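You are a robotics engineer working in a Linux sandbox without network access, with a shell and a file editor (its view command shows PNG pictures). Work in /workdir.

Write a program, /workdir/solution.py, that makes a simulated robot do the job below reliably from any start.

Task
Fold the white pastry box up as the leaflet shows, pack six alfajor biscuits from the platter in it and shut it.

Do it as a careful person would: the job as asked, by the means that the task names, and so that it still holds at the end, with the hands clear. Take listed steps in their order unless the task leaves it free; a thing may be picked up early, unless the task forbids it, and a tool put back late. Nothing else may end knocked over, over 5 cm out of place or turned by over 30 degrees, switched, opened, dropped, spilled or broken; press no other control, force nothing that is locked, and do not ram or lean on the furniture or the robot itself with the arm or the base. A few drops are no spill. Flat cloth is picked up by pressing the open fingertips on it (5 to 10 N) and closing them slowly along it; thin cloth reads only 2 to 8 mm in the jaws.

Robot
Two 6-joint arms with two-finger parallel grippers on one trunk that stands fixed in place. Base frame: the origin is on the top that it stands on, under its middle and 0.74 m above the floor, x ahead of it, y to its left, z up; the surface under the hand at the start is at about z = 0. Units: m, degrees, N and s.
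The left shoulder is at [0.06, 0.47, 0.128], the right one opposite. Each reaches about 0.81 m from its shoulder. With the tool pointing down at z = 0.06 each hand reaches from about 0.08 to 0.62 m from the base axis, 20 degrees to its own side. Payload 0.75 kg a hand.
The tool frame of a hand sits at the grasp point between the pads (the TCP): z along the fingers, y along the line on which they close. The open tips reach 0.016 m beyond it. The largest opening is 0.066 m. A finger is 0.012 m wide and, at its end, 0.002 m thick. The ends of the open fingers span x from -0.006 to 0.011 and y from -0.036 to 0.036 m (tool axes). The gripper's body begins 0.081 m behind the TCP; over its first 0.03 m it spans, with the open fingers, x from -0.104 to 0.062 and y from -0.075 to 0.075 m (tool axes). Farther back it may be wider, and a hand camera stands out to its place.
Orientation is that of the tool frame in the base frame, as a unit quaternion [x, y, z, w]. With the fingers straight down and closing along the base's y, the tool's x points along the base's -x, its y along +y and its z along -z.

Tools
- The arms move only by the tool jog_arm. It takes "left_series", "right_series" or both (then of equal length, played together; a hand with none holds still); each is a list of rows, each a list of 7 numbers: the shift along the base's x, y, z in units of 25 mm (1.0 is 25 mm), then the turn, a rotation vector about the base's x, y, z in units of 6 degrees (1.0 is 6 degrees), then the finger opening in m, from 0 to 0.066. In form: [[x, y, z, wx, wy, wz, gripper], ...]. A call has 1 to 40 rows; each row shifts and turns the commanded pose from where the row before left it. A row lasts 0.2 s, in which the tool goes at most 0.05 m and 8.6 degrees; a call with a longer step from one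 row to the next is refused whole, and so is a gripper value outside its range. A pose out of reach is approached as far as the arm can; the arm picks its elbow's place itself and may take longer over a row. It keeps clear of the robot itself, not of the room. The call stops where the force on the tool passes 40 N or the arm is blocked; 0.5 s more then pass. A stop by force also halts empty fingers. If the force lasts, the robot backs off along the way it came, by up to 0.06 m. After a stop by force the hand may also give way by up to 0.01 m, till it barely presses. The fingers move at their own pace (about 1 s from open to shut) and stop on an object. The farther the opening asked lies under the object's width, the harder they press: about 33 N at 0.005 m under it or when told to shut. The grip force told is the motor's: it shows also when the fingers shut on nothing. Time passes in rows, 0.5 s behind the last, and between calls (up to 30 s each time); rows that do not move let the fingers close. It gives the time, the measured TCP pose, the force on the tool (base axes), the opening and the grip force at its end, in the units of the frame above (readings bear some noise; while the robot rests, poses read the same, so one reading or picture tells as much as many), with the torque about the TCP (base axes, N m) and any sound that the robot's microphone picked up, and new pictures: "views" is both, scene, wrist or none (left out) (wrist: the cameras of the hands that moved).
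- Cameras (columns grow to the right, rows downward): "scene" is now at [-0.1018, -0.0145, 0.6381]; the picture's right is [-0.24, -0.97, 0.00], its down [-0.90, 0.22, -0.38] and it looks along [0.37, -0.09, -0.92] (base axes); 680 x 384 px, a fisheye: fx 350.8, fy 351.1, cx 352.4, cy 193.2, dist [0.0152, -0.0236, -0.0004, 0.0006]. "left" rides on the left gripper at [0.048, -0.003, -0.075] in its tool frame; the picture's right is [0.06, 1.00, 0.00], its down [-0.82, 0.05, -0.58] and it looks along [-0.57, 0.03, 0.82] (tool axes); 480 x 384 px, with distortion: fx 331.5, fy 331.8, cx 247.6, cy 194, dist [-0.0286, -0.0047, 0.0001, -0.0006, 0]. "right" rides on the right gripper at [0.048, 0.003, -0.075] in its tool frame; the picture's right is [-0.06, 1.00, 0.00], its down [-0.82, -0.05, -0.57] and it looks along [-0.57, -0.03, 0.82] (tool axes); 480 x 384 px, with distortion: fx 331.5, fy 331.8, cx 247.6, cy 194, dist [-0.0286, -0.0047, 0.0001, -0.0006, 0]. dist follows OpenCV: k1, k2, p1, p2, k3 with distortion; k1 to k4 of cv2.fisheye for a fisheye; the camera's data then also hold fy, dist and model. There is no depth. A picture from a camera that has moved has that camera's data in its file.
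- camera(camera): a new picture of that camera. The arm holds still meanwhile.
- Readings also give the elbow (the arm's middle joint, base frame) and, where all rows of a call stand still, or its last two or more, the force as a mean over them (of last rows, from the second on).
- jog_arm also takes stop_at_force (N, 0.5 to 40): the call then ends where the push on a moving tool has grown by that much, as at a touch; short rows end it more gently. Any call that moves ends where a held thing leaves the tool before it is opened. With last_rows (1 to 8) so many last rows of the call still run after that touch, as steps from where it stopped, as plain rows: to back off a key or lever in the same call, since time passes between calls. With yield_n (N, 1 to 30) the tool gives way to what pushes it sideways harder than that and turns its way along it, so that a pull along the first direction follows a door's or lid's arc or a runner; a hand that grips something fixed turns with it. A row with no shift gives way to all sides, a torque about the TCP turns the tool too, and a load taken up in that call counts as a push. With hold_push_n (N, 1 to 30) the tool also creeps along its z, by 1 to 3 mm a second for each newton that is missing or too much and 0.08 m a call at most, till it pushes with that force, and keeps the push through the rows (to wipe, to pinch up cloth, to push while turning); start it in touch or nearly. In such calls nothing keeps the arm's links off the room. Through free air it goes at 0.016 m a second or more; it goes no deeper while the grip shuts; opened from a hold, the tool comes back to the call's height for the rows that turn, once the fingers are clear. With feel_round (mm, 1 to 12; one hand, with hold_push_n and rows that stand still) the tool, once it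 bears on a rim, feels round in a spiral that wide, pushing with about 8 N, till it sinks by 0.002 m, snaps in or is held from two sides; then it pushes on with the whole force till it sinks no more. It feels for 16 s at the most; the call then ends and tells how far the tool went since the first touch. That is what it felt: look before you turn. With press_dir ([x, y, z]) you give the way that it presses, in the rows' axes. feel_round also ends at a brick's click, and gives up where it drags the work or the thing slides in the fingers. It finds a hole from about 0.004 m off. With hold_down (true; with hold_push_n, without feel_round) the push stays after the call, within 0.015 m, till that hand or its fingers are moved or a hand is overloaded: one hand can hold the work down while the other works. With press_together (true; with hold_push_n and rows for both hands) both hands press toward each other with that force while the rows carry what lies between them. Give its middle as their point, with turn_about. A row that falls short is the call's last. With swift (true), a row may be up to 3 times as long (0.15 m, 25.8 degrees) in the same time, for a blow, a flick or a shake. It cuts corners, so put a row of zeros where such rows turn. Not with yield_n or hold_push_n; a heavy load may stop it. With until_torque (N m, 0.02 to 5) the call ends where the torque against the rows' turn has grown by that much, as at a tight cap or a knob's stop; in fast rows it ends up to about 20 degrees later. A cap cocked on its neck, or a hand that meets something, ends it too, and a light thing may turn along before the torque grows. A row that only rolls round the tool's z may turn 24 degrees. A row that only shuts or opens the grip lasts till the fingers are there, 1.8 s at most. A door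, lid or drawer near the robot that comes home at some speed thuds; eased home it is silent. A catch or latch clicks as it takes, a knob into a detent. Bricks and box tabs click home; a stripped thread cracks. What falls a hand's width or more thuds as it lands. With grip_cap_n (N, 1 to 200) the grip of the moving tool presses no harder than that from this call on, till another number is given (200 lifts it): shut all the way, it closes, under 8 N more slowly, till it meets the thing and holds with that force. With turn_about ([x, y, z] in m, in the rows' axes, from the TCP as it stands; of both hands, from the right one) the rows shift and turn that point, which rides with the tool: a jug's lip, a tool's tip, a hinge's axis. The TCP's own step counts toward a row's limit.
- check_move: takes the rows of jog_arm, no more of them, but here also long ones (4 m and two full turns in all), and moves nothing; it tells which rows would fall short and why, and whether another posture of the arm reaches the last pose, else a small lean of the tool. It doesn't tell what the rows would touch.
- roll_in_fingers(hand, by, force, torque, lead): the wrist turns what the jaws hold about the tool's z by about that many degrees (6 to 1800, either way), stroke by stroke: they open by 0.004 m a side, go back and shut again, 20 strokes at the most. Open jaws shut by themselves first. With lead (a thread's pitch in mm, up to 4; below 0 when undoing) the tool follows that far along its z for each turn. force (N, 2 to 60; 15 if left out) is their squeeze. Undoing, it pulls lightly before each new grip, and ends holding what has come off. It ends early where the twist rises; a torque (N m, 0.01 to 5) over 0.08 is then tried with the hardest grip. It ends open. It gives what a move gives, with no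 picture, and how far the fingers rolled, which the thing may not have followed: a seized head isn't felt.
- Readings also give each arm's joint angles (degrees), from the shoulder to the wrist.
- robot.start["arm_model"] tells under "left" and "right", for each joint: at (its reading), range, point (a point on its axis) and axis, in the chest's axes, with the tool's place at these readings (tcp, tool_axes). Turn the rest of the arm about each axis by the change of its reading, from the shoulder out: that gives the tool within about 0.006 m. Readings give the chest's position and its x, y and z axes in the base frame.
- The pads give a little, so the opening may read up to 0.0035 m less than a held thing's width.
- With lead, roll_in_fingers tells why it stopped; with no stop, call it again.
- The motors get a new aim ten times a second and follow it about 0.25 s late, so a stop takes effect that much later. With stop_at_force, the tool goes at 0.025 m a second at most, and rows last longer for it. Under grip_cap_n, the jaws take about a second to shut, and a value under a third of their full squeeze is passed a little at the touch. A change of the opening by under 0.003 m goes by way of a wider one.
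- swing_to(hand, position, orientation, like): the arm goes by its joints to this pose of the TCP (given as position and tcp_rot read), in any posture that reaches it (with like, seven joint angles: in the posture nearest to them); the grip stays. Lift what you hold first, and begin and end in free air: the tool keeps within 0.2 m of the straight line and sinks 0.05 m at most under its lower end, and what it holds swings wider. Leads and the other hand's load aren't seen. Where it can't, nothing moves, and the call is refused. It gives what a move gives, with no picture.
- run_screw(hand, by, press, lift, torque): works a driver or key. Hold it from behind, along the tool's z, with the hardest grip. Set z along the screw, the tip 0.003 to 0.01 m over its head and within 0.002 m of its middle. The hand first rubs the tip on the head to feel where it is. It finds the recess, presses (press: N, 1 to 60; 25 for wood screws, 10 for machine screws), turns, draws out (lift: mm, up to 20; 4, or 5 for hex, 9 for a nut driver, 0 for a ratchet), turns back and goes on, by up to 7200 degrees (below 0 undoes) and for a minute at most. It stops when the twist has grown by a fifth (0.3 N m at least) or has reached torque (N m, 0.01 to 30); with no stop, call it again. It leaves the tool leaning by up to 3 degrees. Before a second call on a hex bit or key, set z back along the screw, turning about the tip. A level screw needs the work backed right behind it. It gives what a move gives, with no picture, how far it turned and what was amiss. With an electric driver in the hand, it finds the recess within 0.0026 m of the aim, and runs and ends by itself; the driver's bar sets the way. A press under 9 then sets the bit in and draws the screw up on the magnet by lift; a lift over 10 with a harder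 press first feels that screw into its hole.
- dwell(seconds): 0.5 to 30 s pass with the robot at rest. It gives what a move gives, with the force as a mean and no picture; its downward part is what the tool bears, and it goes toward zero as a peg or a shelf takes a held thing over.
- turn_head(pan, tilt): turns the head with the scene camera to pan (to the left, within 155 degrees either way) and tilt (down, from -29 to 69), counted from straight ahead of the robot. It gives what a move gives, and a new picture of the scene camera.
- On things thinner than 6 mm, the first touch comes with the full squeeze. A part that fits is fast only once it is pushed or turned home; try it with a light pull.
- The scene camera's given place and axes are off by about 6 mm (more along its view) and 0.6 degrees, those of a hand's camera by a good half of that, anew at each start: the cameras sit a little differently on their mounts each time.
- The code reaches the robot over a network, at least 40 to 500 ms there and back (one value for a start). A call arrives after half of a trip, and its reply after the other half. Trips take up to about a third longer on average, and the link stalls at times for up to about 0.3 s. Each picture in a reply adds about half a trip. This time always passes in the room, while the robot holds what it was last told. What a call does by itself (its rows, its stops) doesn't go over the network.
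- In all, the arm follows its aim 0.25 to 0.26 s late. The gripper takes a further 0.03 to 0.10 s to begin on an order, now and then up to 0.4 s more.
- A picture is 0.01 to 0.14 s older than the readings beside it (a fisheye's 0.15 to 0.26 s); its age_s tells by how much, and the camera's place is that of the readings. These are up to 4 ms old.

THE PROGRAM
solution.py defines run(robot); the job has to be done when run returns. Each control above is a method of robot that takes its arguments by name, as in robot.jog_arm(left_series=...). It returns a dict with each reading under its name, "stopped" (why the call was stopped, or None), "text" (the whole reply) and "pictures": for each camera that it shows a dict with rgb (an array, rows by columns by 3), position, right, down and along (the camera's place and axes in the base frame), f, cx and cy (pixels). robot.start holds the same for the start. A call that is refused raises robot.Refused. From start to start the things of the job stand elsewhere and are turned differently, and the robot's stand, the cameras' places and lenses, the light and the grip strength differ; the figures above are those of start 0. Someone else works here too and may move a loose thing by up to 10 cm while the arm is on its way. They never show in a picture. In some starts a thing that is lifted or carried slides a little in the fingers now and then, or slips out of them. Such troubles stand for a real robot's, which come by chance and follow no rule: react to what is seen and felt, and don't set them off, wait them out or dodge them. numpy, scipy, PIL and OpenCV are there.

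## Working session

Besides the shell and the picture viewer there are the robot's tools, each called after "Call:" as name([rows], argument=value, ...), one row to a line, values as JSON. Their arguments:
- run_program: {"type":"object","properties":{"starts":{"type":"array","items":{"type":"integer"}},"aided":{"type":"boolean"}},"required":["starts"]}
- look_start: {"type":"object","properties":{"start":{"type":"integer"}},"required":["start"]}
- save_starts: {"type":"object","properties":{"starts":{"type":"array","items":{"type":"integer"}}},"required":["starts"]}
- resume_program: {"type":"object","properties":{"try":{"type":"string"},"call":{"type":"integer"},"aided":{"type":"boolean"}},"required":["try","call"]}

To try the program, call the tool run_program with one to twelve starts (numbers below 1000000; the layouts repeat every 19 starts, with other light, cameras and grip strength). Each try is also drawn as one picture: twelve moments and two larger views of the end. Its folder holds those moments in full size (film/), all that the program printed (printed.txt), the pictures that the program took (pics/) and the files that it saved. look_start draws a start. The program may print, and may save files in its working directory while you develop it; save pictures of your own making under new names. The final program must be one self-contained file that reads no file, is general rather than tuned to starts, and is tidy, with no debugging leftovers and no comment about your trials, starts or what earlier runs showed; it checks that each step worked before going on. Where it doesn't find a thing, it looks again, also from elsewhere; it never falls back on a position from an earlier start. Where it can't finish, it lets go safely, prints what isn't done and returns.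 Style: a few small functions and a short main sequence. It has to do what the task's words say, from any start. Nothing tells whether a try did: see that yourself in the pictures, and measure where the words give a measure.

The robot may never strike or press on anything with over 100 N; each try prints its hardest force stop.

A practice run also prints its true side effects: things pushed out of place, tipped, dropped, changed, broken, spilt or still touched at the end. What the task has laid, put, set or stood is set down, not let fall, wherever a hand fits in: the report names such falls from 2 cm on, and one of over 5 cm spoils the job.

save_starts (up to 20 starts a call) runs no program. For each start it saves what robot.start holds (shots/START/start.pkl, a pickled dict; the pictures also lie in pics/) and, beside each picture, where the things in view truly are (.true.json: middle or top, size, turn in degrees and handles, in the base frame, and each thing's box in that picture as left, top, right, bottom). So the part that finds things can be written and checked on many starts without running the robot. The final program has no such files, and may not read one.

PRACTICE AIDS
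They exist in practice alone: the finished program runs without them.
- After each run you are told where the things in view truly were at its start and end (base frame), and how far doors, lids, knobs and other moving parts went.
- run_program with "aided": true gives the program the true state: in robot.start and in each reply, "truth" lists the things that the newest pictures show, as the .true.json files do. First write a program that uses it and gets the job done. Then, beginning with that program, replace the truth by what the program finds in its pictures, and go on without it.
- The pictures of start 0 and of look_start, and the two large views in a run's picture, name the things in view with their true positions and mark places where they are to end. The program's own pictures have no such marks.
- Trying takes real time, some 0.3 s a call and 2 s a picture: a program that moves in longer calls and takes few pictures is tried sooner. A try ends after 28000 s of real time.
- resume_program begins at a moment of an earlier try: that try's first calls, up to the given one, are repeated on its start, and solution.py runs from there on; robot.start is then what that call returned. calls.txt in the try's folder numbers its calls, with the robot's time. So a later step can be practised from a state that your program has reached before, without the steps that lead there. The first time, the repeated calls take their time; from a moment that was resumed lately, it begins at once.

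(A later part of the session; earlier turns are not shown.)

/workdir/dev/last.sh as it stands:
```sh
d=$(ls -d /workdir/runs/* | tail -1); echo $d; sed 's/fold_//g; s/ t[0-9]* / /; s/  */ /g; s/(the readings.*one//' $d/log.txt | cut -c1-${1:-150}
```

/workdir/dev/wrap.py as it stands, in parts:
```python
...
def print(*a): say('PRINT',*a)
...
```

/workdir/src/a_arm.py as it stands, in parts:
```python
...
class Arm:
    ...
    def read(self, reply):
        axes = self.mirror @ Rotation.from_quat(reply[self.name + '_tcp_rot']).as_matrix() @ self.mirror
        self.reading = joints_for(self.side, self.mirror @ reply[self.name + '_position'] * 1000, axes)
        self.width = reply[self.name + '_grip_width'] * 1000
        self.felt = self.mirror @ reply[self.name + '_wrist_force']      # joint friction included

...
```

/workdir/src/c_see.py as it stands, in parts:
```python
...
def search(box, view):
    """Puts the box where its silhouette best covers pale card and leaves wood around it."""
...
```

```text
truly, at the start (base frame, m): white pastry box middle [0.25, -0.077, 0.002], turned 174.0 degrees; alfajor biscuit middle [0.224, 0.169, 0.017], turned 106.0 degrees; white pastry box inside top [0.25, -0.078, 0.003], turned 174.0 degrees; alfajor biscuit middle [0.141, 0.234, 0.017], turned -104.0 degrees; alfajor biscuit middle [0.149, 0.161, 0.017], turned -154.0 degrees; alfajor biscuit middle [0.298, 0.177, 0.017], turned 6.0 degrees; alfajor biscuit middle [0.291, 0.25, 0.017], turned 56.0 degrees; alfajor biscuit middle [0.216, 0.242, 0.017], turned 156.0 degrees; white pastry box left lid wing middle [0.334, -0.268, 0.002], turned to 0.0 degrees (shut 90.0, open 0.0); white pastry box lid flap middle [0.223, -0.336, 0.002], turned to 0.0 degrees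 (shut 90.0, open 0.0); white pastry box lid middle [0.232, -0.254, 0.002], turned to -0.0 degrees (shut 90.0, open 0.0); platter middle [0.22, 0.206, 0.006], turned 96.0 degrees; white pastry box left back ear middle [0.354, -0.179, 0.002], turned to 0.0 degrees (shut 90.0, open 0.0); white pastry box back wall middle [0.241, -0.168, 0.002], turned to -0.0 degrees (shut 90.0, open 0.0); white pastry box right lid wing middle [0.129, -0.246, 0.002], turned to 0.0 degrees (shut 90.0, open 0.0); white pastry box left side middle [0.364, -0.089, 0.002], turned to -0.0 degrees (shut 90.0, open 0.0)
truly, at the end (base frame, m): white pastry box middle [0.233, -0.008, 0.002], turned -175.0 degrees; alfajor biscuit middle [0.288, -0.025, 0.012], turned 112.0 degrees; white pastry box inside top [0.233, -0.01, 0.003], turned -175.0 degrees; alfajor biscuit middle [0.181, -0.038, 0.012], turned -149.0 degrees; alfajor biscuit middle [0.283, 0.023, 0.012], turned 12.0 degrees; alfajor biscuit middle [0.177, 0.012, 0.012], turned 160.0 degrees; alfajor biscuit middle [0.234, -0.034, 0.012], turned -69.0 degrees; alfajor biscuit middle [0.23, 0.012, 0.012], turned 91.0 degrees; platter middle [0.22, 0.206, 0.006], turned 96.0 degrees; white pastry box wall top middle [0.227, 0.055, 0.052], turned to 83.1 degrees (shut 90.0, open 0.0); white pastry box front wall middle [0.227, 0.059, 0.027], turned to 89.5 degrees (shut 90.0, open 0.0); white pastry box inner wall middle [0.228, 0.052, 0.028], turned to 96.0 degrees (shut 90.0, open 0.0); white pastry box left side middle [0.322, 0.0, 0.027], turned to 89.5 degrees (shut 90.0, open 0.0); white pastry box left lid wing middle [0.317, -0.004, 0.03], turned to 91.9 degrees (shut 90.0, open 0.0); white pastry box lid middle [0.233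, -0.013, 0.048], turned to 93.0 degrees (shut 90.0, open 0.0); white pastry box back wall middle [0.239, -0.074, 0.027], turned to 90.0 degrees (shut 90.0, open 0.0)
truly, parts that move: white pastry box left lid wing turns from 90 (shut) to 0 (open) degrees: 0 at the start, 0 to 172 on the way, 91.9 at the end; white pastry box lid flap turns from 90 (shut) to 0 (open) degrees: 0 at the start, 0 to 106 on the way, 87.2 at the end; white pastry box lid turns from 90 (shut) to 0 (open) degrees: -0 at the start, -0.1 to 93 on the way, 93 at the end; white pastry box left back ear turns from 90 (shut) to 0 (open) degrees: 0 at the start, -68.8 to 167.3 on the way, 89.6 at the end; white pastry box back wall turns from 90 (shut) to 0 (open) degrees: -0 at the start, -0.6 to 90.5 on the way, 90 at the end; white pastry box right lid wing turns from 90 (shut) to 0 (open) degrees: 0 at the start, 0 to 172 on the way, 94.8 at the end; white pastry box left side turns from 90 (shut) to 0 (open) degrees: -0 at the start, -0 to 158.9 on the way, 89.5 at the end; white pastry box inner wall turns from 90 (shut) to 0 (open) degrees: -0 at the start, -0 to 108.5 on the way, 96 at the end

start 13: the program ran to its end; ended at 845 s after 364 calls; force stops 3, the hardest at 41 N; side effects: none; picture: runs/053_start13/film.png
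truly, at the start (base frame, m): white pastry box middle [0.158, 0.119, 0.002], turned -115.0 degrees; alfajor biscuit middle [0.219, -0.205, 0.017], turned 58.0 degrees; white pastry box inside top [0.16, 0.119, 0.003], turned -115.0 degrees; alfajor biscuit middle [0.235, -0.132, 0.017], turned 8.0 degrees; alfajor biscuit middle [0.161, -0.117, 0.017], turned -92.0 degrees; alfajor biscuit middle [0.146, -0.189, 0.017], turned -42.0 degrees; alfajor biscuit middle [0.072, -0.173, 0.017], turned -142.0 degrees; alfajor biscuit middle [0.088, -0.101, 0.017], turned 168.0 degrees; white pastry box lid middle [0.32, 0.043, 0.002], turned to -0.0 degrees (shut 90.0, open 0.0); white pastry box right lid wing middle [0.279, -0.051, 0.002], turned to 0.0 degrees (shut 90.0, open 0.0); white pastry box back wall middle [0.241, 0.08, 0.002], turned to -0.0 degrees (shut 90.0, open 0.0); white pastry box lid flap middle [0.394, 0.009, 0.002], turned to 0.0 degrees (shut 90.0, open 0.0); white pastry box right back ear middle [0.193, -0.023, 0.002], turned to 0.0 degrees (shut 90.0, open 0.0); white pastry box left lid wing middle [0.366, 0.136, 0.002], turned to 0.0 degrees (shut 90.0, open 0.0); white pastry box left back ear middle [0.289, 0.184, 0.002], turned to 0.0 degrees (shut 90.0, open 0.0); white pastry box right side middle [0.11, 0.016, 0.002], turned to -0.0 degrees (shut 90.0, open 0.0)
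truly, at the end (base frame, m): white pastry box middle [0.247, 0.059, 0.002], turned -10.0 degrees; alfajor biscuit middle [0.219, -0.205, 0.017], turned 58.0 degrees; white pastry box inside top [0.248, 0.06, 0.003], turned -10.0 degrees; alfajor biscuit middle [0.234, -0.133, 0.017], turned 8.0 degrees; alfajor biscuit middle [0.161, -0.118, 0.017], turned -92.0 degrees; alfajor biscuit middle [0.146, -0.19, 0.017], turned -42.0 degrees; alfajor biscuit middle [0.072, -0.174, 0.017], turned -142.0 degrees; alfajor biscuit middle [0.088, -0.102, 0.017], turned 168.0 degrees; white pastry box lid flap middle [0.29, 0.309, 0.017], turned to 48.2 degrees (shut 90.0, open 0.0); white pastry box left lid wing middle [0.194, 0.252, 0.02], turned to 90.4 degrees (shut 90.0, open 0.0); white pastry box lid middle [0.277, 0.235, 0.002], turned to -0.0 degrees (shut 90.0, open 0.0); white pastry box right lid wing middle [0.361, 0.223, 0.02], turned to 90.6 degrees (shut 90.0, open 0.0); platter middle [0.153, -0.154, 0.006], turned -102.0 degrees; white pastry box wall top middle [0.228, -0.052, 0.026], turned to 54.4 degrees (shut 90.0, open 0.0); white pastry box back wall middle [0.263, 0.149, 0.002], turned to -0.0 degrees (shut 90.0, open 0.0); white pastry box inner wall middle [0.232, -0.034, 0.044], turned to 63.9 degrees (shut 90.0, open 0.0)
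truly, parts that move: white pastry box lid turns from 90 (shut) to 0 (open) degrees: -0 at the start, -1 to 4 on the way, -0 at the end; white pastry box right lid wing turns from 90 (shut) to 0 (open) degrees: 0 at the start, 0 to 172 on the way, 90.6 at the end; white pastry box back wall turns from 90 (shut) to 0 (open) degrees: -0 at the start, -0.9 to 4.8 on the way, -0 at the end; white pastry box lid flap turns from 90 (shut) to 0 (open) degrees: 0 at the start, 0 to 99.7 on the way, 48.2 at the end; white pastry box right back ear turns from 90 (shut) to 0 (open) degrees: 0 at the start, -61.8 to 166.6 on the way, 84 at the end; white pastry box left lid wing turns from 90 (shut) to 0 (open) degrees: 0 at the start, 0 to 172 on the way, 90.4 at the end; white pastry box left back ear turns from 90 (shut) to 0 (open) degrees: 0 at the start, -56.2 to 170.9 on the way, 86.4 at the end; white pastry box right side turns from 90 (shut) to 0 (open) degrees: -0 at the start, -0.1 to 156.7 on the way, 84.7 at the end

start 14: the program ran to its end; ended at 765 s after 344 calls; force stops 2, the hardest at 48 N; side effects: none; picture: runs/053_start14/film.png
truly, at the start (base frame, m): white pastry box middle [0.176, -0.175, 0.002], turned 174.0 degrees; alfajor biscuit middle [0.152, 0.185, 0.017], turned 143.0 degrees; white pastry box inside top [0.176, -0.177, 0.003], turned 174.0 degrees; alfajor biscuit middle [0.142, 0.111, 0.017], turned 93.0 degrees; alfajor biscuit middle [0.077, 0.194, 0.017], turned -117.0 degrees; alfajor biscuit middle [0.217, 0.102, 0.017], turned -7.0 degrees; alfajor biscuit middle [0.068, 0.121, 0.017], turned -167.0 degrees; alfajor biscuit middle [0.226, 0.175, 0.017], turned 43.0 degrees; white pastry box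 left front ear middle [0.3, -0.096, 0.002], turned to -0.0 degrees (shut 90.0, open 0.0); white pastry box left side middle [0.289, -0.188, 0.002], turned to -0.0 degrees (shut 90.0, open 0.0); white pastry box wall top middle [0.189, -0.056, 0.002], turned to -0.0 degrees (shut 90.0, open 0.0); white pastry box inner wall middle [0.192, -0.028, 0.002], turned to -0.0 degrees (shut 90.0, open 0.0); white pastry box front wall middle [0.186, -0.084, 0.002], turned to -0.0 degrees (shut 90.0, open 0.0); platter middle [0.147, 0.148, 0.006], turned 83.0 degrees; white pastry box left back ear middle [0.279, -0.278, 0.002], turned to 0.0 degrees (shut 90.0, open 0.0); white pastry box back wall middle [0.166, -0.266, 0.002], turned to -0.0 degrees (shut 90.0, open 0.0)
truly, at the end (base frame, m): white pastry box middle [0.236, -0.019, 0.002], turned -171.0 degrees; alfajor biscuit middle [0.291, -0.038, 0.012], turned 0.0 degrees; white pastry box inside top [0.236, -0.021, 0.003], turned -171.0 degrees; alfajor biscuit middle [0.186, -0.053, 0.012], turned 102.0 degrees; alfajor biscuit middle [0.285, 0.01, 0.012], turned 51.0 degrees; alfajor biscuit middle [0.179, -0.004, 0.012], turned -159.0 degrees; alfajor biscuit middle [0.239, -0.046, 0.012], turned -179.0 degrees; alfajor biscuit middle [0.234, -0.001, 0.012], turned -79.0 degrees; platter middle [0.147, 0.148, 0.006], turned 83.0 degrees; white pastry box wall top middle [0.226, 0.044, 0.052], turned to 80.9 degrees (shut 90.0, open 0.0); white pastry box front wall middle [0.225, 0.047, 0.027], turned to 89.5 degrees (shut 90.0, open 0.0); white pastry box inner wall middle [0.226, 0.04, 0.028], turned to 98.1 degrees (shut 90.0, open 0.0); white pastry box right front ear middle [0.167, 0.034, 0.027], turned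 to 89.6 degrees (shut 90.0, open 0.0); white pastry box left side middle [0.324, -0.005, 0.027], turned to 89.5 degrees (shut 90.0, open 0.0); white pastry box back wall middle [0.246, -0.085, 0.027], turned to 90.0 degrees (shut 90.0, open 0.0); white pastry box lid middle [0.237, -0.024, 0.048], turned to 93.0 degrees (shut 90.0, open 0.0)
truly, parts that move: white pastry box left front ear turns from 90 (shut) to 0 (open) degrees: -0 at the start, -70.5 to 166.3 on the way, 89.6 at the end; white pastry box left side turns from 90 (shut) to 0 (open) degrees: -0 at the start, -0 to 159.1 on the way, 89.5 at the end; white pastry box wall top turns from 90 (shut) to 0 (open) degrees: -0 at the start, -0.1 to 98 on the way, 80.9 at the end; white pastry box inner wall turns from 90 (shut) to 0 (open) degrees: -0 at the start, -0 to 109.1 on the way, 98.1 at the end; white pastry box front wall turns from 90 (shut) to 0 (open) degrees: -0 at the start, -0.1 to 91.2 on the way, 89.5 at the end; white pastry box left back ear turns from 90 (shut) to 0 (open) degrees: 0 at the start, -70.5 to 170.8 on the way, 89.6 at the end; white pastry box back wall turns from 90 (shut) to 0 (open) degrees: -0 at the start, -0.2 to 90.5 on the way, 90 at the end; white pastry box left lid wing turns from 90 (shut) to 0 (open) degrees: 0 at the start, 0 to 172 on the way, 91.4 at the end

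start 16: the program ran to its end; ended at 1223 s after 463 calls; force stops 2, the hardest at 49 N; side effects: none; picture: runs/053_start16/film.png
truly, at the start (base frame, m): white pastry box middle [0.237, -0.117, 0.002], turned 83.0 degrees; alfajor biscuit middle [0.339, 0.098, 0.017], turned -2.0 degrees; white pastry box inside top [0.235, -0.116, 0.003], turned 83.0 degrees; alfajor biscuit middle [0.342, 0.172, 0.017], turned 48.0 degrees; alfajor biscuit middle [0.189, 0.104, 0.017], turned -162.0 degrees; alfajor biscuit middle [0.192, 0.178, 0.017], turned -112.0 degrees; alfajor biscuit middle [0.267, 0.175, 0.017], turned 148.0 degrees; alfajor biscuit middle [0.264, 0.101, 0.017], turned 98.0 degrees; white pastry box front wall middle [0.328, -0.128, 0.002], turned to -0.0 degrees (shut 90.0, open 0.0); white pastry box wall top middle [0.356, -0.131, 0.002], turned to -0.0 degrees (shut 90.0, open 0.0); white pastry box inner wall middle [0.384, -0.134, 0.002], turned to -0.0 degrees (shut 90.0, open 0.0); white pastry box right front ear middle [0.343, -0.014, 0.002], turned to -0.0 degrees (shut 90.0, open 0.0); white pastry box right side middle [0.251, -0.003, 0.002], turned to -0.0 degrees (shut 90.0, open 0.0); white pastry box left front ear middle [0.315, -0.241, 0.002], turned to -0.0 degrees (shut 90.0, open 0.0); platter middle [0.266, 0.138, 0.006], turned 88.0 degrees; white pastry box left side middle [0.223, -0.23, 0.002], turned to -0.0 degrees (shut 90.0, open 0.0)
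truly, at the end (base frame, m): white pastry box middle [0.23, -0.023, 0.002], turned -172.0 degrees; alfajor biscuit middle [0.284, -0.039, 0.012], turned 107.0 degrees; white pastry box inside top [0.23, -0.024, 0.003], turned -172.0 degrees; alfajor biscuit middle [0.181, -0.054, 0.012], turned -156.0 degrees; alfajor biscuit middle [0.278, 0.012, 0.012], turned 6.0 degrees; alfajor biscuit middle [0.177, -0.006, 0.012], turned 153.0 degrees; alfajor biscuit middle [0.235, -0.049, 0.012], turned -75.0 degrees; alfajor biscuit middle [0.229, -0.003, 0.012], turned 85.0 degrees; platter middle [0.266, 0.138, 0.006], turned 88.0 degrees; white pastry box wall top middle [0.22, 0.04, 0.052], turned to 83.0 degrees (shut 90.0, open 0.0); white pastry box front wall middle [0.22, 0.044, 0.027], turned to 89.5 degrees (shut 90.0, open 0.0); white pastry box inner wall middle [0.221, 0.036, 0.028], turned to 96.1 degrees (shut 90.0, open 0.0); white pastry box right front ear middle [0.161, 0.031, 0.027], turned to 89.6 degrees (shut 90.0, open 0.0); white pastry box back wall middle [0.239, -0.089, 0.027], turned to 89.5 degrees (shut 90.0, open 0.0); white pastry box right back ear middle [0.178, -0.094, 0.027], turned to 89.6 degrees (shut 90.0, open 0.0); white pastry box left back ear middle [0.299, -0.076, 0.027], turned to 89.6 degrees (shut 90.0, open 0.0)
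truly, parts that move: white pastry box front wall turns from 90 (shut) to 0 (open) degrees: -0 at the start, -0.1 to 91.3 on the way, 89.5 at the end; white pastry box wall top turns from 90 (shut) to 0 (open) degrees: -0 at the start, -0.1 to 98.3 on the way, 83 at the end; white pastry box inner wall turns from 90 (shut) to 0 (open) degrees: -0 at the start, -0 to 99.4 on the way, 96.1 at the end; white pastry box right front ear turns from 90 (shut) to 0 (open) degrees: -0 at the start, -48.2 to 166.4 on the way, 89.6 at the end; white pastry box right side turns from 90 (shut) to 0 (open) degrees: -0 at the start, -0 to 152.8 on the way, 88.8 at the end; white pastry box left front ear turns from 90 (shut) to 0 (open) degrees: -0 at the start, -58.4 to 171.5 on the way, 89.6 at the end; white pastry box left side turns from 90 (shut) to 0 (open) degrees: -0 at the start, -0.1 to 155.8 on the way, 88.8 at the end; white pastry box left back ear turns from 90 (shut) to 0 (open) degrees: 0 at the start, -58.3 to 167.7 on the way, 89.6 at the end

start 17: the program ran to its end; ended at 408 s after 158 calls; force stops 2, the hardest at 44 N; side effects: none; picture: runs/053_start17/film.png
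truly, at the start (base frame, m): white pastry box middle [0.284, -0.103, 0.002], turned 66.0 degrees; alfajor biscuit middle [0.268, 0.125, 0.017], turned 89.0 degrees; white pastry box inside top [0.282, -0.102, 0.003], turned 66.0 degrees; alfajor biscuit middle [0.356, 0.183, 0.017], turned 39.0 degrees; alfajor biscuit middle [0.209, 0.212, 0.017], turned -121.0 degrees; alfajor biscuit middle [0.342, 0.11, 0.017], turned -11.0 degrees; alfajor biscuit middle [0.283, 0.198, 0.017], turned 139.0 degrees; alfajor biscuit middle [0.195, 0.14, 0.017], turned -171.0 degrees; white pastry box right side middle [0.331, 0.001, 0.002], turned to -0.0 degrees (shut 90.0, open 0.0); white pastry box right front ear middle [0.415, -0.037, 0.002], turned to -0.0 degrees (shut 90.0, open 0.0); white pastry box front wall middle [0.368, -0.141, 0.002], turned to -0.0 degrees (shut 90.0, open 0.0); white pastry box wall top middle [0.393, -0.152, 0.002], turned to -0.0 degrees (shut 90.0, open 0.0); white pastry box right back ear middle [0.247, 0.038, 0.002], turned to 0.0 degrees (shut 90.0, open 0.0); white pastry box inner wall middle [0.419, -0.164, 0.002], turned to -0.0 degrees (shut 90.0, open 0.0); white pastry box back wall middle [0.2, -0.065, 0.002], turned to -0.0 degrees (shut 90.0, open 0.0); white pastry box left side middle [0.237, -0.207, 0.002], turned to -0.0 degrees (shut 90.0, open 0.0)
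truly, at the end (base frame, m): white pastry box middle [0.223, -0.133, 0.002], turned -180.0 degrees; alfajor biscuit middle [0.268, 0.125, 0.017], turned 89.0 degrees; white pastry box inside top [0.223, -0.134, 0.003], turned -180.0 degrees; alfajor biscuit middle [0.356, 0.183, 0.017], turned 39.0 degrees; alfajor biscuit middle [0.209, 0.212, 0.017], turned -121.0 degrees; alfajor biscuit middle [0.342, 0.11, 0.017], turned -11.0 degrees; alfajor biscuit middle [0.283, 0.198, 0.017], turned 139.0 degrees; alfajor biscuit middle [0.195, 0.14, 0.017], turned -171.0 degrees; white pastry box lid flap middle [0.225, -0.393, 0.002], turned to 0.3 degrees (shut 90.0, open 0.0); white pastry box left lid wing middle [0.327, -0.313, 0.002], turned to 0.2 degrees (shut 90.0, open 0.0); white pastry box lid middle [0.224, -0.311, 0.002], turned to -0.0 degrees (shut 90.0, open 0.0); platter middle [0.275, 0.161, 0.006], turned 79.0 degrees; white pastry box left back ear middle [0.331, -0.219, 0.025], turned to -33.9 degrees (shut 90.0, open 0.0); white pastry box back wall middle [0.224, -0.224, 0.002], turned to -0.0 degrees (shut 90.0, open 0.0); white pastry box right lid wing middle [0.121, -0.314, 0.002], turned to 0.5 degrees (shut 90.0, open 0.0); white pastry box right back ear middle [0.117, -0.22, 0.025], turned to -33.1 degrees (shut 90.0, open 0.0)
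truly, parts that move: white pastry box right side turns from 90 (shut) to 0 (open) degrees: -0 at the start, -0.1 to 158.3 on the way, 84.1 at the end; white pastry box right front ear turns from 90 (shut) to 0 (open) degrees: -0 at the start, -67.1 to 0.3 on the way, -33.1 at the end; white pastry box front wall turns from 90 (shut) to 0 (open) degrees: -0 at the start, -0.1 to 0.2 on the way, 0.1 at the end; white pastry box wall top turns from 90 (shut) to 0 (open) degrees: -0 at the start, -0.3 to -0 on the way, -0.1 at the end; white pastry box right back ear turns from 90 (shut) to 0 (open) degrees: 0 at the start, -67.1 to 0.3 on the way, -33.1 at the end; white pastry box inner wall turns from 90 (shut) to 0 (open) degrees: -0 at the start, -0 to 0.4 on the way, 0.2 at the end; white pastry box back wall turns from 90 (shut) to 0 (open) degrees: -0 at the start, -0 to 0.1 on the way, -0 at the end; white pastry box left side turns from 90 (shut) to 0 (open) degrees: -0 at the start, -0.1 to 158.9 on the way, 84.3 at the end

start 18: the program ran to its end; ended at 872 s after 360 calls; force stops 1, the hardest at 40 N; side effects: none; picture: runs/053_start18/film.png
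truly, at the start (base frame, m): white pastry box middle [0.145, 0.112, 0.002], turned -91.0 degrees; alfajor biscuit middle [0.14, -0.201, 0.017], turned -37.0 degrees; white pastry box inside top [0.147, 0.112, 0.003], turned -91.0 degrees; alfajor biscuit middle [0.223, -0.138, 0.017], turned 13.0 degrees; alfajor biscuit middle [0.149, -0.128, 0.017], turned -87.0 degrees; alfajor biscuit middle [0.075, -0.118, 0.017], turned 173.0 degrees; alfajor biscuit middle [0.214, -0.211, 0.017], turned 63.0 degrees; alfajor biscuit middle [0.065, -0.192, 0.017], turned -137.0 degrees; white pastry box right lid wing middle [0.324, 0.005, 0.002], turned to 0.0 degrees (shut 90.0, open 0.0); white pastry box right back ear middle [0.233, -0.004, 0.002], turned to 0.0 degrees (shut 90.0, open 0.0); white pastry box lid middle [0.323, 0.108, 0.002], turned to -0.0 degrees (shut 90.0, open 0.0); white pastry box back wall middle [0.237, 0.11, 0.002], turned to -0.0 degrees (shut 90.0, open 0.0); white pastry box right side middle [0.142, -0.002, 0.002], turned to -0.0 degrees (shut 90.0, open 0.0); white pastry box lid flap middle [0.405, 0.106, 0.002], turned to 0.0 degrees (shut 90.0, open 0.0); pastry box leaflet middle [0.552, -0.037, 0.133], turned -81.0 degrees; platter middle [0.144, -0.165, 0.006], turned -97.0 degrees
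truly, at the end (base frame, m): white pastry box middle [0.235, 0.025, 0.002], turned -5.0 degrees; alfajor biscuit middle [0.14, -0.201, 0.017], turned -37.0 degrees; white pastry box inside top [0.236, 0.027, 0.003], turned -5.0 degrees; alfajor biscuit middle [0.223, -0.138, 0.017], turned 13.0 degrees; alfajor biscuit middle [0.149, -0.128, 0.017], turned -87.0 degrees; alfajor biscuit middle [0.075, -0.118, 0.017], turned 173.0 degrees; alfajor biscuit middle [0.214, -0.211, 0.017], turned 63.0 degrees; alfajor biscuit middle [0.065, -0.192, 0.017], turned -137.0 degrees; white pastry box lid flap middle [0.255, 0.265, 0.039], turned to 80.4 degrees (shut 90.0, open 0.0); white pastry box right lid wing middle [0.334, 0.197, 0.032], turned to 91.4 degrees (shut 90.0, open 0.0); white pastry box lid middle [0.25, 0.202, 0.013], turned to -2.4 degrees (shut 90.0, open 0.0); white pastry box left lid wing middle [0.166, 0.211, 0.032], turned to 90.9 degrees (shut 90.0, open 0.0); platter middle [0.144, -0.165, 0.006], turned -97.0 degrees; white pastry box wall top middle [0.23, -0.038, 0.052], turned to 81.6 degrees (shut 90.0, open 0.0); white pastry box front wall middle [0.23, -0.041, 0.027], turned to 89.5 degrees (shut 90.0, open 0.0); white pastry box inner wall middle [0.231, -0.034, 0.028], turned to 97.5 degrees (shut 90.0, open 0.0)
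truly, parts that move: white pastry box right lid wing turns from 90 (shut) to 0 (open) degrees: 0 at the start, 0 to 172 on the way, 91.4 at the end; white pastry box right back ear turns from 90 (shut) to 0 (open) degrees: 0 at the start, -65.5 to 168.1 on the way, 85.9 at the end; white pastry box lid turns from 90 (shut) to 0 (open) degrees: -0 at the start, -2.6 to 13.5 on the way, -2.4 at the end; white pastry box back wall turns from 90 (shut) to 0 (open) degrees: -0 at the start, -0.2 to 4.8 on the way, -0 at the end; white pastry box right side turns from 90 (shut) to 0 (open) degrees: -0 at the start, -0.1 to 158 on the way, 88.8 at the end; white pastry box lid flap turns from 90 (shut) to 0 (open) degrees: 0 at the start, 0 to 151.4 on the way, 80.4 at the end; white pastry box left back ear turns from 90 (shut) to 0 (open) degrees: 0 at the start, -52.3 to 169.3 on the way, 86.1 at the end; white pastry box left lid wing turns from 90 (shut) to 0 (open) degrees: 0 at the start, 0 to 172 on the way, 90.9 at the end
```

```bash
cd /workdir; cat > dev/sum.sh <<'E'
# short summary of a run's logs: bash dev/sum.sh 053 [starts]
r=$1; shift
for d in $( [ $# -gt 0 ] && for s in "$@"; do echo runs/${r}_start$s; done || ls -d runs/${r}_start*); do echo "== $d"; python3 - $d <<'P'
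import sys,re
L=open(sys.argv[1]+'/log.txt').read().split('\n'); out=[]; 
for l in L:
    if l.startswith('##'): out.append(l[3:].replace('fold_','').replace(' 0','').strip())
    elif 'PRINT' in l: out.append('!'+re.sub(r'\(the readings.*','',l[6:])[:70])
    elif 'packed' in l: out.append('packed%d'%l.count('('))
    elif 'Error' in l: out.append(l)
    elif ' box (' in l:
        m=re.search(r'share (\S+)(.*)',l); 
        if out and (m[2].strip() or float(m[1])<.55): out[-1]+=' ['+(m[1][1:]+' ' if float(m[1])<.55 else '')+m[2].strip()+']'
print('; '.join(out))
P
done
E
bash dev/sum.sh 053
```

```text
== runs/053_start0
drag; drag; drag; side far [FS 84/84]; drag; side near [NS 6/0]; side near 1 [NS 69/84]; side near 2 [NS 69/89]; side near 3 [NS 69/92]; side near 4 [NS 69/93]; !Stopped: the near side will not stay folded. Not done: fold tray, fold
== runs/053_start1
drag; drag; side far [FS 66/0]; side far 1 [FS 66/0]; side far 2 [FS 66/0]; side far 3 [FS 66/0]; side far 4 [FS 66/0]; !Stopped: the far side will not stay folded. Not done: fold tray, fold 
== runs/053_start12
drag; drag; side far [FS 84/85]; drag; !drag: stopped in row 4 (right hand): the force on the tool passed its ; drag; side near [NS 3/0]; side near 1 [NS 3/0]; side near 2 [NS 81/83]; ear far back [FS 84/82 FBE 87/86]; ear near back [NS 81/81 NBE 90/89]; ear far front [FS 75/72 FFE 87/87]; ear near front [NS 66/75 NFE 90/86]; square_sides [FS 87/86 NS 84/84]; front [.48 FW 90/90 WT 80/76 IW 99/102]; press_front [.52 ]; drag; wing far [FWg 90/92]; wing near; !fold_wing: stopped in row 15 (right hand): the force on the tool passe [.54 NWg 96/95]; drag [.51 ]; drag [.50 ]; flap [.52 F 48/50]; raise_back [.53 BW 33/90 L 9/1]; fill_beds [.46 ]; packed3; packed6; shut_lid; !shut_lid: stopped in row 8 (right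 hand): the force on the tool passed  [BW 37/37 L 1/1]; shut_lid -1 [BW 85/90 L 93/93]; !The box is folded, packed with six biscuits and shut.
== runs/053_start13
drag; drag; drag; side far [FS 87/84]; drag; !drag: stopped in row 3 (left hand): the force on the tool passed its l; drag; side near [NS 81/83]; ear far back [FS 87/81 FBE 84/85]; ear near back [NS 78/81 NBE 87/88]; ear far front [FS 78/73 FFE 87/85]; ear near front [NS 72/74 NFE 90/86]; square_sides [FS 90/85 NS 81/84]; front [.51 FW 90/90 WT 80/70 IW 99/109]; press_front [.54 ]; press_front 1; press_front 2; drag; !drag: stopped in row 5 (left hand): the force on the tool passed its l [.46 ]; drag; wing far [.47 FWg 96/91]; wing near [.31 NWg 90/91]; drag [.30 ]; flap [.34 F 63/49]; drag; !drag: stopped in row 4 (right hand): the force on the tool passed its  [.32 ]; drag [.32 ]; drag [.31 ]; drag [.30 ]; drag [.33 ]; drag [.32 ]; drag; !Stopped: the box is not to be seen. Not done: fold lid, pack, shut.
== runs/053_start14
drag; side far [FS 84/84]; drag; side near [NS 81/83]; ear far back [FS 81/82 FBE 87/87]; ear near back [NS 81/81 NBE 87/87]; ear far front [FS 75/73 FFE 87/84]; ear near front [NS 66/75 NFE 90/87]; square_sides [FS 87/85 NS 84/85]; front [FW 90/90 WT 80/75 IW 99/104]; press_front; drag; !drag: stopped in row 3 (right hand): the force on the tool passed its ; drag; wing far [FWg 93/92]; wing near; !fold_wing: stopped in row 15 (right hand): the force on the tool passe [NWg 93/94]; drag; flap [F 48/47]; raise_back [BW 33/90 L 9/3]; fill_beds; packed3; packed6; shut_lid [.51 BW 89/90 L 93/93]; !The box is folded, packed with six biscuits and shut.
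== runs/053_start16
drag; drag; drag; side far [FS 84/84]; drag; !drag: stopped in row 3 (right hand): the force on the tool passed its ; drag; side near [NS 6/5]; side near 1 [NS 81/83]; ear far back [FS 84/82 FBE 87/87]; ear near back [NS 81/81 NBE 90/88]; ear far front [FS 87/85 FFE -12/-15]; drag 1; drag 1; drag 1; drag 1; drag 1; ear far front 1 [FS 75/72 FFE 93/88]; drag; drag; drag; ear near front; !fold_ear: left hand out of reach, approached as far as the arm can [NS 84/84 NFE -15/-10]; drag -1; ear near front -1 [NS 75/76 NFE 90/86]; square_sides [FS 87/85 NS 84/84]; front [.52 FW 90/90 WT 80/80 IW 99/99]; press_front; drag; wing far [FWg 93/92]; drag; wing near [.49 NWg 90/91]; drag; flap; !fold_flap: stopped in row 6 (right hand): the force on the tool passed [F 18/22]; flap -1 [F 54/53]; raise_back [BW 37/40 L 5/1]; fill_beds [.50 ]; packed3; packed6; shut_lid [BW 85/90 L 97/93]; !The box is folded, packed with six biscuits and shut.
== runs/053_start17
drag; drag; drag; !drag: stopped in row 4 (right hand): the force on the tool passed its ; drag; side far [FS 84/85]; drag; !drag: stopped in row 4 (right hand): the force on the tool passed its ; drag; side near [NS 84/84]; ear far back; !fold_ear: left hand out of reach, approached as far as the arm can; !fold_ear: left hand out of reach, approached as far as the arm can [FS 84/84 FBE -30/-34]; ear far back -1; !fold_ear: left hand out of reach, approached as far as the arm can [FS 84/84 FBE -30/-34]; ear far back -2; !fold_ear: left hand out of reach, approached as far as the arm can; !fold_ear: left hand out of reach, approached as far as the arm can [FS 87/84 FBE -30/-34]; ear far back -3; !fold_ear: left hand out of reach, approached as far as the arm can [FS 87/84 FBE -30/-34]; ear far back -4; !fold_ear: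 left hand out of reach, approached as far as the arm can [FS 87/84 FBE -30/-34]; !Stopped: the far back ear will not stay folded. Not done: fold tray, f
== runs/053_start18
drag; drag; drag; side far [FS 87/84]; drag; !drag: stopped in row 3 (left hand): the force on the tool passed its l; drag; side near [NS 3/1]; side near 1 [NS 81/83]; ear far back [FS 87/82 FBE 87/86]; ear near back [NS 78/81 NBE 87/87]; ear far front [FS 75/73 FFE 87/84]; ear near front [NS 72/74 NFE 90/86]; square_sides [FS 90/85 NS 81/84]; front [.51 FW 90/90 WT 80/79 IW 99/100]; press_front [.54 ]; drag; wing far [FWg 99/92]; wing near [.45 NWg 90/91]; drag [.44 ]; drag [.43 ]; flap [.34 F 45/47]; raise_back [.36 BW 21/-0 L 25/-2]; raise_back 1 [.36 BW 29/-0 L 17/-2]; raise_back 2; !Stopped: the box is not to be seen. Not done: fold lid, pack, shut.
== runs/053_start3
drag; side far [FS 66/0]; side far 1 [FS 63/0]; drag 2; side far 2 [FS 66/0]; side far 3 [FS 66/0]; side far 4 [FS 66/0]; !Stopped: the far side will not stay folded. Not done: fold tray, fold 
== runs/053_start4
drag; drag; drag; side far [FS 84/84]; drag; drag; side near [NS 6/0]; side near 1; !fold_side: stopped in row 5 (left hand): the force on the tool passed  [NS 6/0]; side near [NS 6/0]; side near 1 [NS 84/83]; ear far back [FS 84/82 FBE 87/87]; ear near back [NS 81/81 NBE 87/86]; ear far front [FS 78/73 FFE 87/85]; ear near front [NS 75/75 NFE 90/87]; square_sides [FS 87/85 NS 87/84]; drag; front [FW 90/90 WT 80/78 IW 99/101]; press_front; drag; wing far [FWg 90/91]; drag; wing near [NWg 93/91]; drag; flap [F 45/47]; raise_back [BW 1/-0 L 13/6]; raise_back 1 [BW 5/-0 L 1/6]; raise_back 2; !raise_back: stopped in row 10 (right hand): the force on the tool pass [BW 9/-0 L 1/9]; raise_back 1 [.51 BW 29/84 L 25/10]; raise_back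 2 [.51 BW 41/88 L 13/10]; fill_beds 2; !fill_beds: the biscuit is no longer where it was [.52 ]; packed3; packed2; fill_beds 2 [.46 ]; packed3; packed6; shut_lid [.43 BW 89/86 L 81/76]; !The box is folded, packed with six biscuits and shut.
== runs/053_start5
drag; drag; side far [FS 84/85]; drag; !drag: right hand out of reach, approached as far as the arm can; drag; !drag: right hand out of reach, approached as far as the arm can; drag; !drag: right hand out of reach, approached as far as the arm can; drag; !drag: right hand out of reach, approached as far as the arm can; drag; !drag: right hand out of reach, approached as far as the arm can; drag; !drag: right hand out of reach, approached as far as the arm can; drag; !drag: right hand out of reach, approached as far as the arm can; drag; !drag: right hand out of reach, approached as far as the arm can; drag; !drag: right hand out of reach, approached as far as the arm can; !Stopped: the box does not slide to the working place. Not done: fold t
== runs/053_start8
drag; side far [FS 84/84]; drag; !drag: stopped in row 3 (right hand): the force on the tool passed its ; drag; side near [NS 81/83]; ear far back [FS 84/81 FBE 87/87]; ear near back [NS 81/81 NBE 90/87]; ear far front [FS 75/72 FFE 87/86]; ear near front [NS 66/75 NFE 90/88]; square_sides [FS 87/85 NS 84/84]; front [.50 FW 90/90 WT 80/80 IW 99/99]; press_front; drag; !drag: stopped in row 6 (right hand): the force on the tool passed its ; drag; wing far [FWg 90/92]; wing near; !fold_wing: stopped in row 15 (right hand): the force on the tool passe [.53 NWg 96/95]; drag; flap [F 48/50]; raise_back [BW 37/90 L 5/4]; fill_beds; !fill_beds: the biscuit is not in the fingers [.54 ]; packed3; packed4; fill_beds [.48 ]; packed3; packed6; shut_lid [.49 BW 89/90 L 89/93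]; !The box is folded, packed with six biscuits and shut.
```

View /workdir/runs/053_start14/film.png

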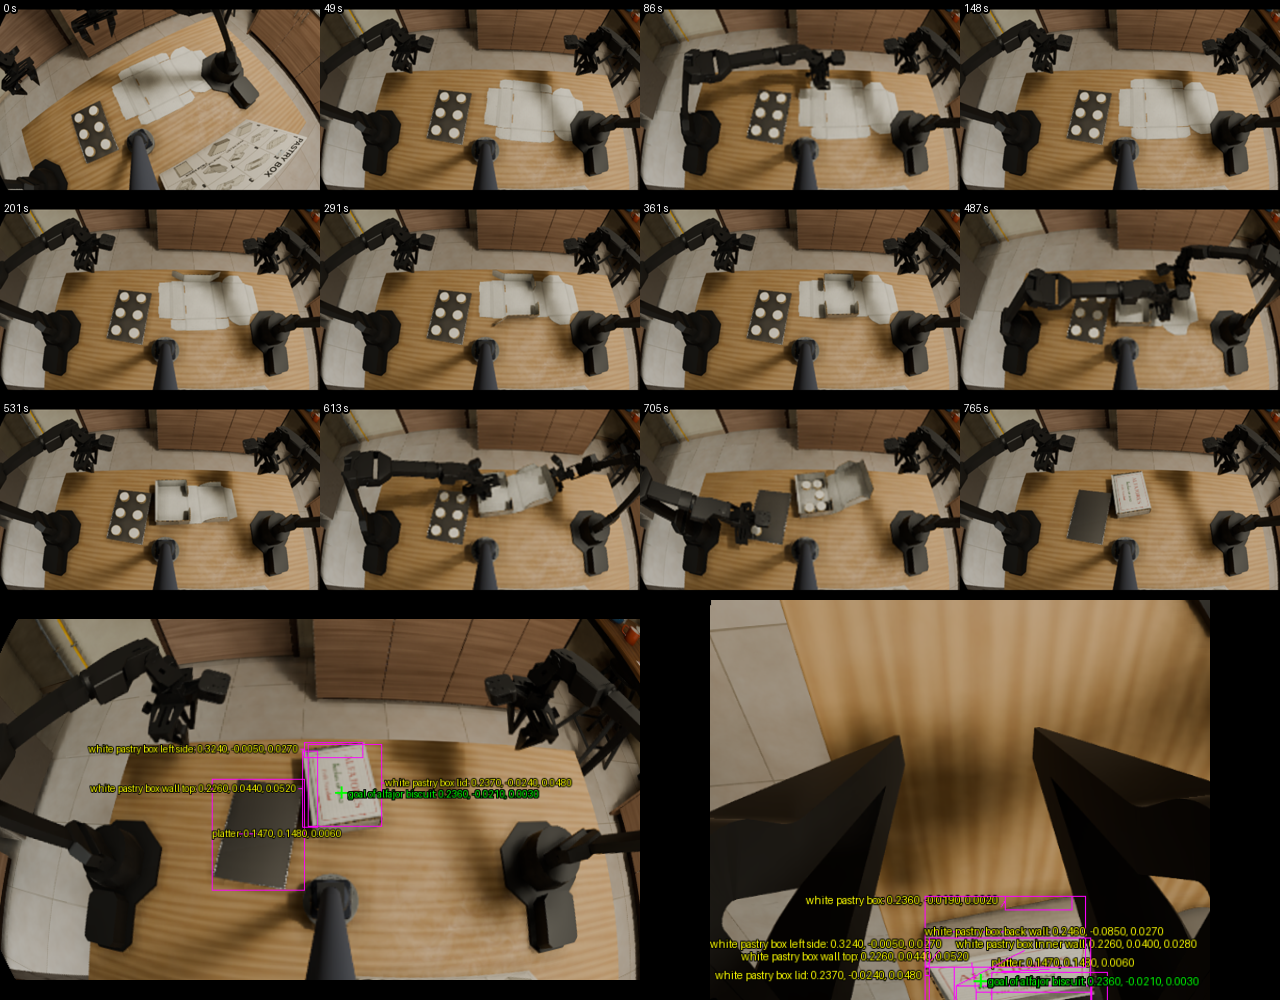

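```bash
cd /workdir; cat > dev/lg.sh <<'E'
# bash dev/lg.sh RUN START FROM TO : log lines with call numbers in a range
awk -v a=$3 -v b=$4 '{ if ($1 ~ /^[0-9]+$/) n=$1; if (n>=a && n<=b) print }' runs/$1_start$2/log.txt | sed 's/fold_//g; s/ t[0-9]* / /; s/  */ /g; s/(the readings.*one)*//; s/the force on the tool passed its limit/FORCE/; s/, approached as far as the arm can//' | cut -c1-${5:-170}
E
grep -n "## fold_side far" -A16 runs/053_start1/log.txt | head -18 | cut -c1-170;  grep -n "## fold_side far" -A13 runs/053_start3/log.txt | head -14 | cut -c1-170; grep -n "## fold_side far" -A13 runs/053_start8/log.txt | head -14 | cut -c1-170; cat dev/lib.py
```

```text
47:## fold_side far 0
48-70 t188 fold_side>hold>over F(145 -121 10) e(-1.5 -1.4 1.1) f(0 -4 5) g30   | 
49-71 t190 fold_side>hold F(145 -121 3) e(-1.1 -0.4 2.9) f(1 -4 18) g30   | 
50-72 t191 fold_side>hold F(145 -121 3) e(-1.2 -0.4 2.8) f(2 -17 29) g30   | 
51-73 t192 fold_side>hold F(145 -121 3) e(-0.9 -0.3 3.0) f(-1 1 11) g30   | 
52-74 t196 fold_side>peel>over K(303 -141 14) e(0.3 1.8 -0.5) f(2 1 4) g66   | 
53-75 t197 fold_side>peel K(302 -141 7) e(-1.5 0.5 0.6) f(-1 -2 10) g65   | 
54-76 t199 fold_side>peel K(296 -141 7) e(-2.5 -2.0 0.4) f(20 6 -3) g66 F(145 -121 3) e(-0.6 0.2 2.9) f(-8 3 9) g30   |  B(191 -138 179)
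55-77 t202 fold_side>peel K(288 -141 34) e(-17.6 0.7 -5.5) f(8 7 -5) g66   | 
56-78 t204 fold_side>peel K(296 -141 39) e(-0.3 -0.7 0.3) f(-7 -8 -1) g66 F(145 -121 3) e(6.5 1.4 3.0) f(8 -17 14) g30   | 
57-79 t207 fold_side>bend>over K(337 -171 4) e(0.0 -0.9 0.4) f(2 1 3) g0   | 
58-80 t208 fold_side>bend K(324 -171 3) e(-2.0 1.3 0.6) f(11 7 -1) g0   | 
59-81 t210 fold_side>bend K(281 -171 43) e(-5.4 2.6 0.5) f(8 8 -2) g0   | 
60-82 t217 fold_side>bend K(240 -171 18) e(-6.2 -2.4 -6.6) f(1 1 4) g0   | 
61-83 t219 fold_side>bend K(296 -171 36) e(-0.2 -0.5 -0.6) f(-8 -8 -1) g0   | 
62-84 t221 lift F(145 -121 72) e(-0.1 1.1 -4.7) f(0 1 -7) g30 K(296 -171 72) e(1.3 0.3 1.7) f(0 -1 -5) g0   | 
63-85 t226 park F(280 280 150) e(1.7 -1.4 3.6) f(8 -8 1) g40 K(280 -370 150) e(-0.5 1.1 0.2) f(6 4 1) g40   | 
--
40:## fold_side far 0
41-64 t179 fold_side>hold>over F(142 -124 10) e(-3.0 -0.2 -0.6) f(1 -4 3) g30   | 
42-65 t181 fold_side>hold F(142 -124 3) e(-1.1 -1.2 2.8) f(1 -3 18) g30   | 
43-66 t182 fold_side>hold F(142 -124 3) e(-1.0 -1.2 2.8) f(2 -8 30) g30   | 
44-67 t183 fold_side>hold F(142 -124 3) e(-1.2 -1.3 2.9) f(-1 3 6) g30   | 
45-68 t186 fold_side>peel>over K(300 -146 14) e(-0.6 1.2 0.2) f(2 2 4) g66   | 
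46-69 t188 fold_side>peel K(299 -146 7) e(-0.1 -0.8 -0.5) f(2 -1 10) g66   | 
47-70 t190 fold_side>peel K(293 -146 6) e(-0.8 -2.1 0.3) f(21 8 0) g66 F(142 -124 3) e(1.0 -0.7 3.2) f(-6 -2 10) g30   | 
48-71 t193 fold_side>peel K(285 -145 33) e(-16.5 0.2 -8.7) f(8 9 -3) g66   |  B(185 -138 179)
49-72 t195 fold_side>peel K(293 -146 38) e(0.1 -1.8 -1.9) f(-8 -8 -1) g66 F(142 -124 3) e(10.3 1.0 2.9) f(8 -14 14) g30   | 
50-73 t198 fold_side>bend>over K(334 -176 3) e(0.8 -1.6 -1.0) f(2 2 3) g0   | 
51-74 t200 fold_side>bend K(321 -176 2) e(-0.5 0.5 -1.4) f(11 8 -3) g0   | 
52-75 t202 fold_side>bend K(278 -175 43) e(-4.3 1.3 -1.8) f(9 9 -3) g0   | 
53-76 t208 fold_side>bend K(236 -175 18) e(-5.6 -2.1 -7.3) f(1 2 3) g0   | 
40:## fold_side far 0
41-64 t167 fold_side>hold>over F(139 -133 10) e(-2.0 -1.5 -0.4) f(0 -4 4) g30   | 
42-65 t168 fold_side>hold F(139 -133 3) e(-1.9 -0.7 2.2) f(-1 -2 18) g30   | 
43-66 t169 fold_side>hold F(139 -133 3) e(-1.8 -0.7 2.1) f(0 -8 27) g30   | 
44-67 t172 fold_side>peel>over K(298 -150 14) e(-1.2 0.5 -0.6) f(2 2 4) g66   | 
45-68 t174 fold_side>peel K(297 -150 7) e(0.4 -0.3 1.0) f(2 2 17) g65   | 
46-69 t175 fold_side>peel K(291 -150 8) e(-1.5 -1.6 0.6) f(23 12 -1) g66 F(139 -133 3) e(-2.0 -0.9 2.5) f(-11 12 21) g30   | 
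47-70 t178 fold_side>peel K(283 -150 35) e(0.1 -2.5 -2.9) f(19 9 0) g66   | FS=28
48-71 t180 fold_side>peel K(292 -150 40) e(0.5 -0.9 0.1) f(-8 -9 -2) g66 F(139 -133 3) e(-2.0 -0.9 2.2) f(1 -8 26) g29   | FS=9
49-72 t183 fold_side>bend>over K(333 -179 4) e(0.2 -0.9 0.2) f(2 2 4) g0   | 
50-73 t184 fold_side>bend K(320 -179 3) e(2.3 0.3 -1.0) f(14 7 -3) g0   | FS=10
51-74 t186 fold_side>bend K(277 -180 43) e(-0.1 0.8 1.7) f(11 8 1) g0   | FS=87
52-75 t193 fold_side>bend K(235 -181 18) e(0.9 0.1 -0.3) f(8 4 14) g0   | FFE=-67 FS=158 FBE=-67
53-76 t195 fold_side>bend K(292 -180 36) e(0.6 -1.3 0.1) f(-8 -7 -1) g0   | FFE=-33 FS=84 FBE=-33
import sys,time,pickle,glob; sys.path.insert(0,'/workdir/dev')
import geo
for f in sorted(glob.glob('/workdir/src/[a-y]*.py')): exec(compile(open(f).read(),f,'exec'))
np.set_printoptions(suppress=True,linewidth=200,precision=2)
I=np.eye(3)
def notes(run,s): return pickle.load(open(f'/workdir/runs/{run:03d}_start{s}/notes.pkl','rb'))
def replay(run,s):
    "yields (call index, rig, view, note) for each picture taken"
    L=geo.load(run,s); N=notes(run,s); V={n[0]:n for n in N if n[1]=='view'}; rig=Rig(None,L[0][2],int(list(V.values())[-1][3]['flip']))
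    for i,(n,k,r) in enumerate(L):
        if 'left_position' in r:
            for a in rig.arms: a.read(r)
        if i in V:
            arm={0:None,1:rig.front,-1:rig.back}[V[i][2]]
            yield i,rig,View(r['pictures'][k['camera']],rig.mirror,arm.mount if arm else rig.head,rig.arms,arm),V[i][3]
def overlay(view,box,z=1):
    im=cv2.resize(view.lens['rgb'],None,fx=z,fy=z,interpolation=cv2.INTER_CUBIC)
    for u in view.pixels(visible_edges(box,view)[0]): cv2.circle(im,tuple(((u+.5)*z).astype(int).tolist()),1,(255,0,0),-1)
    return im
```

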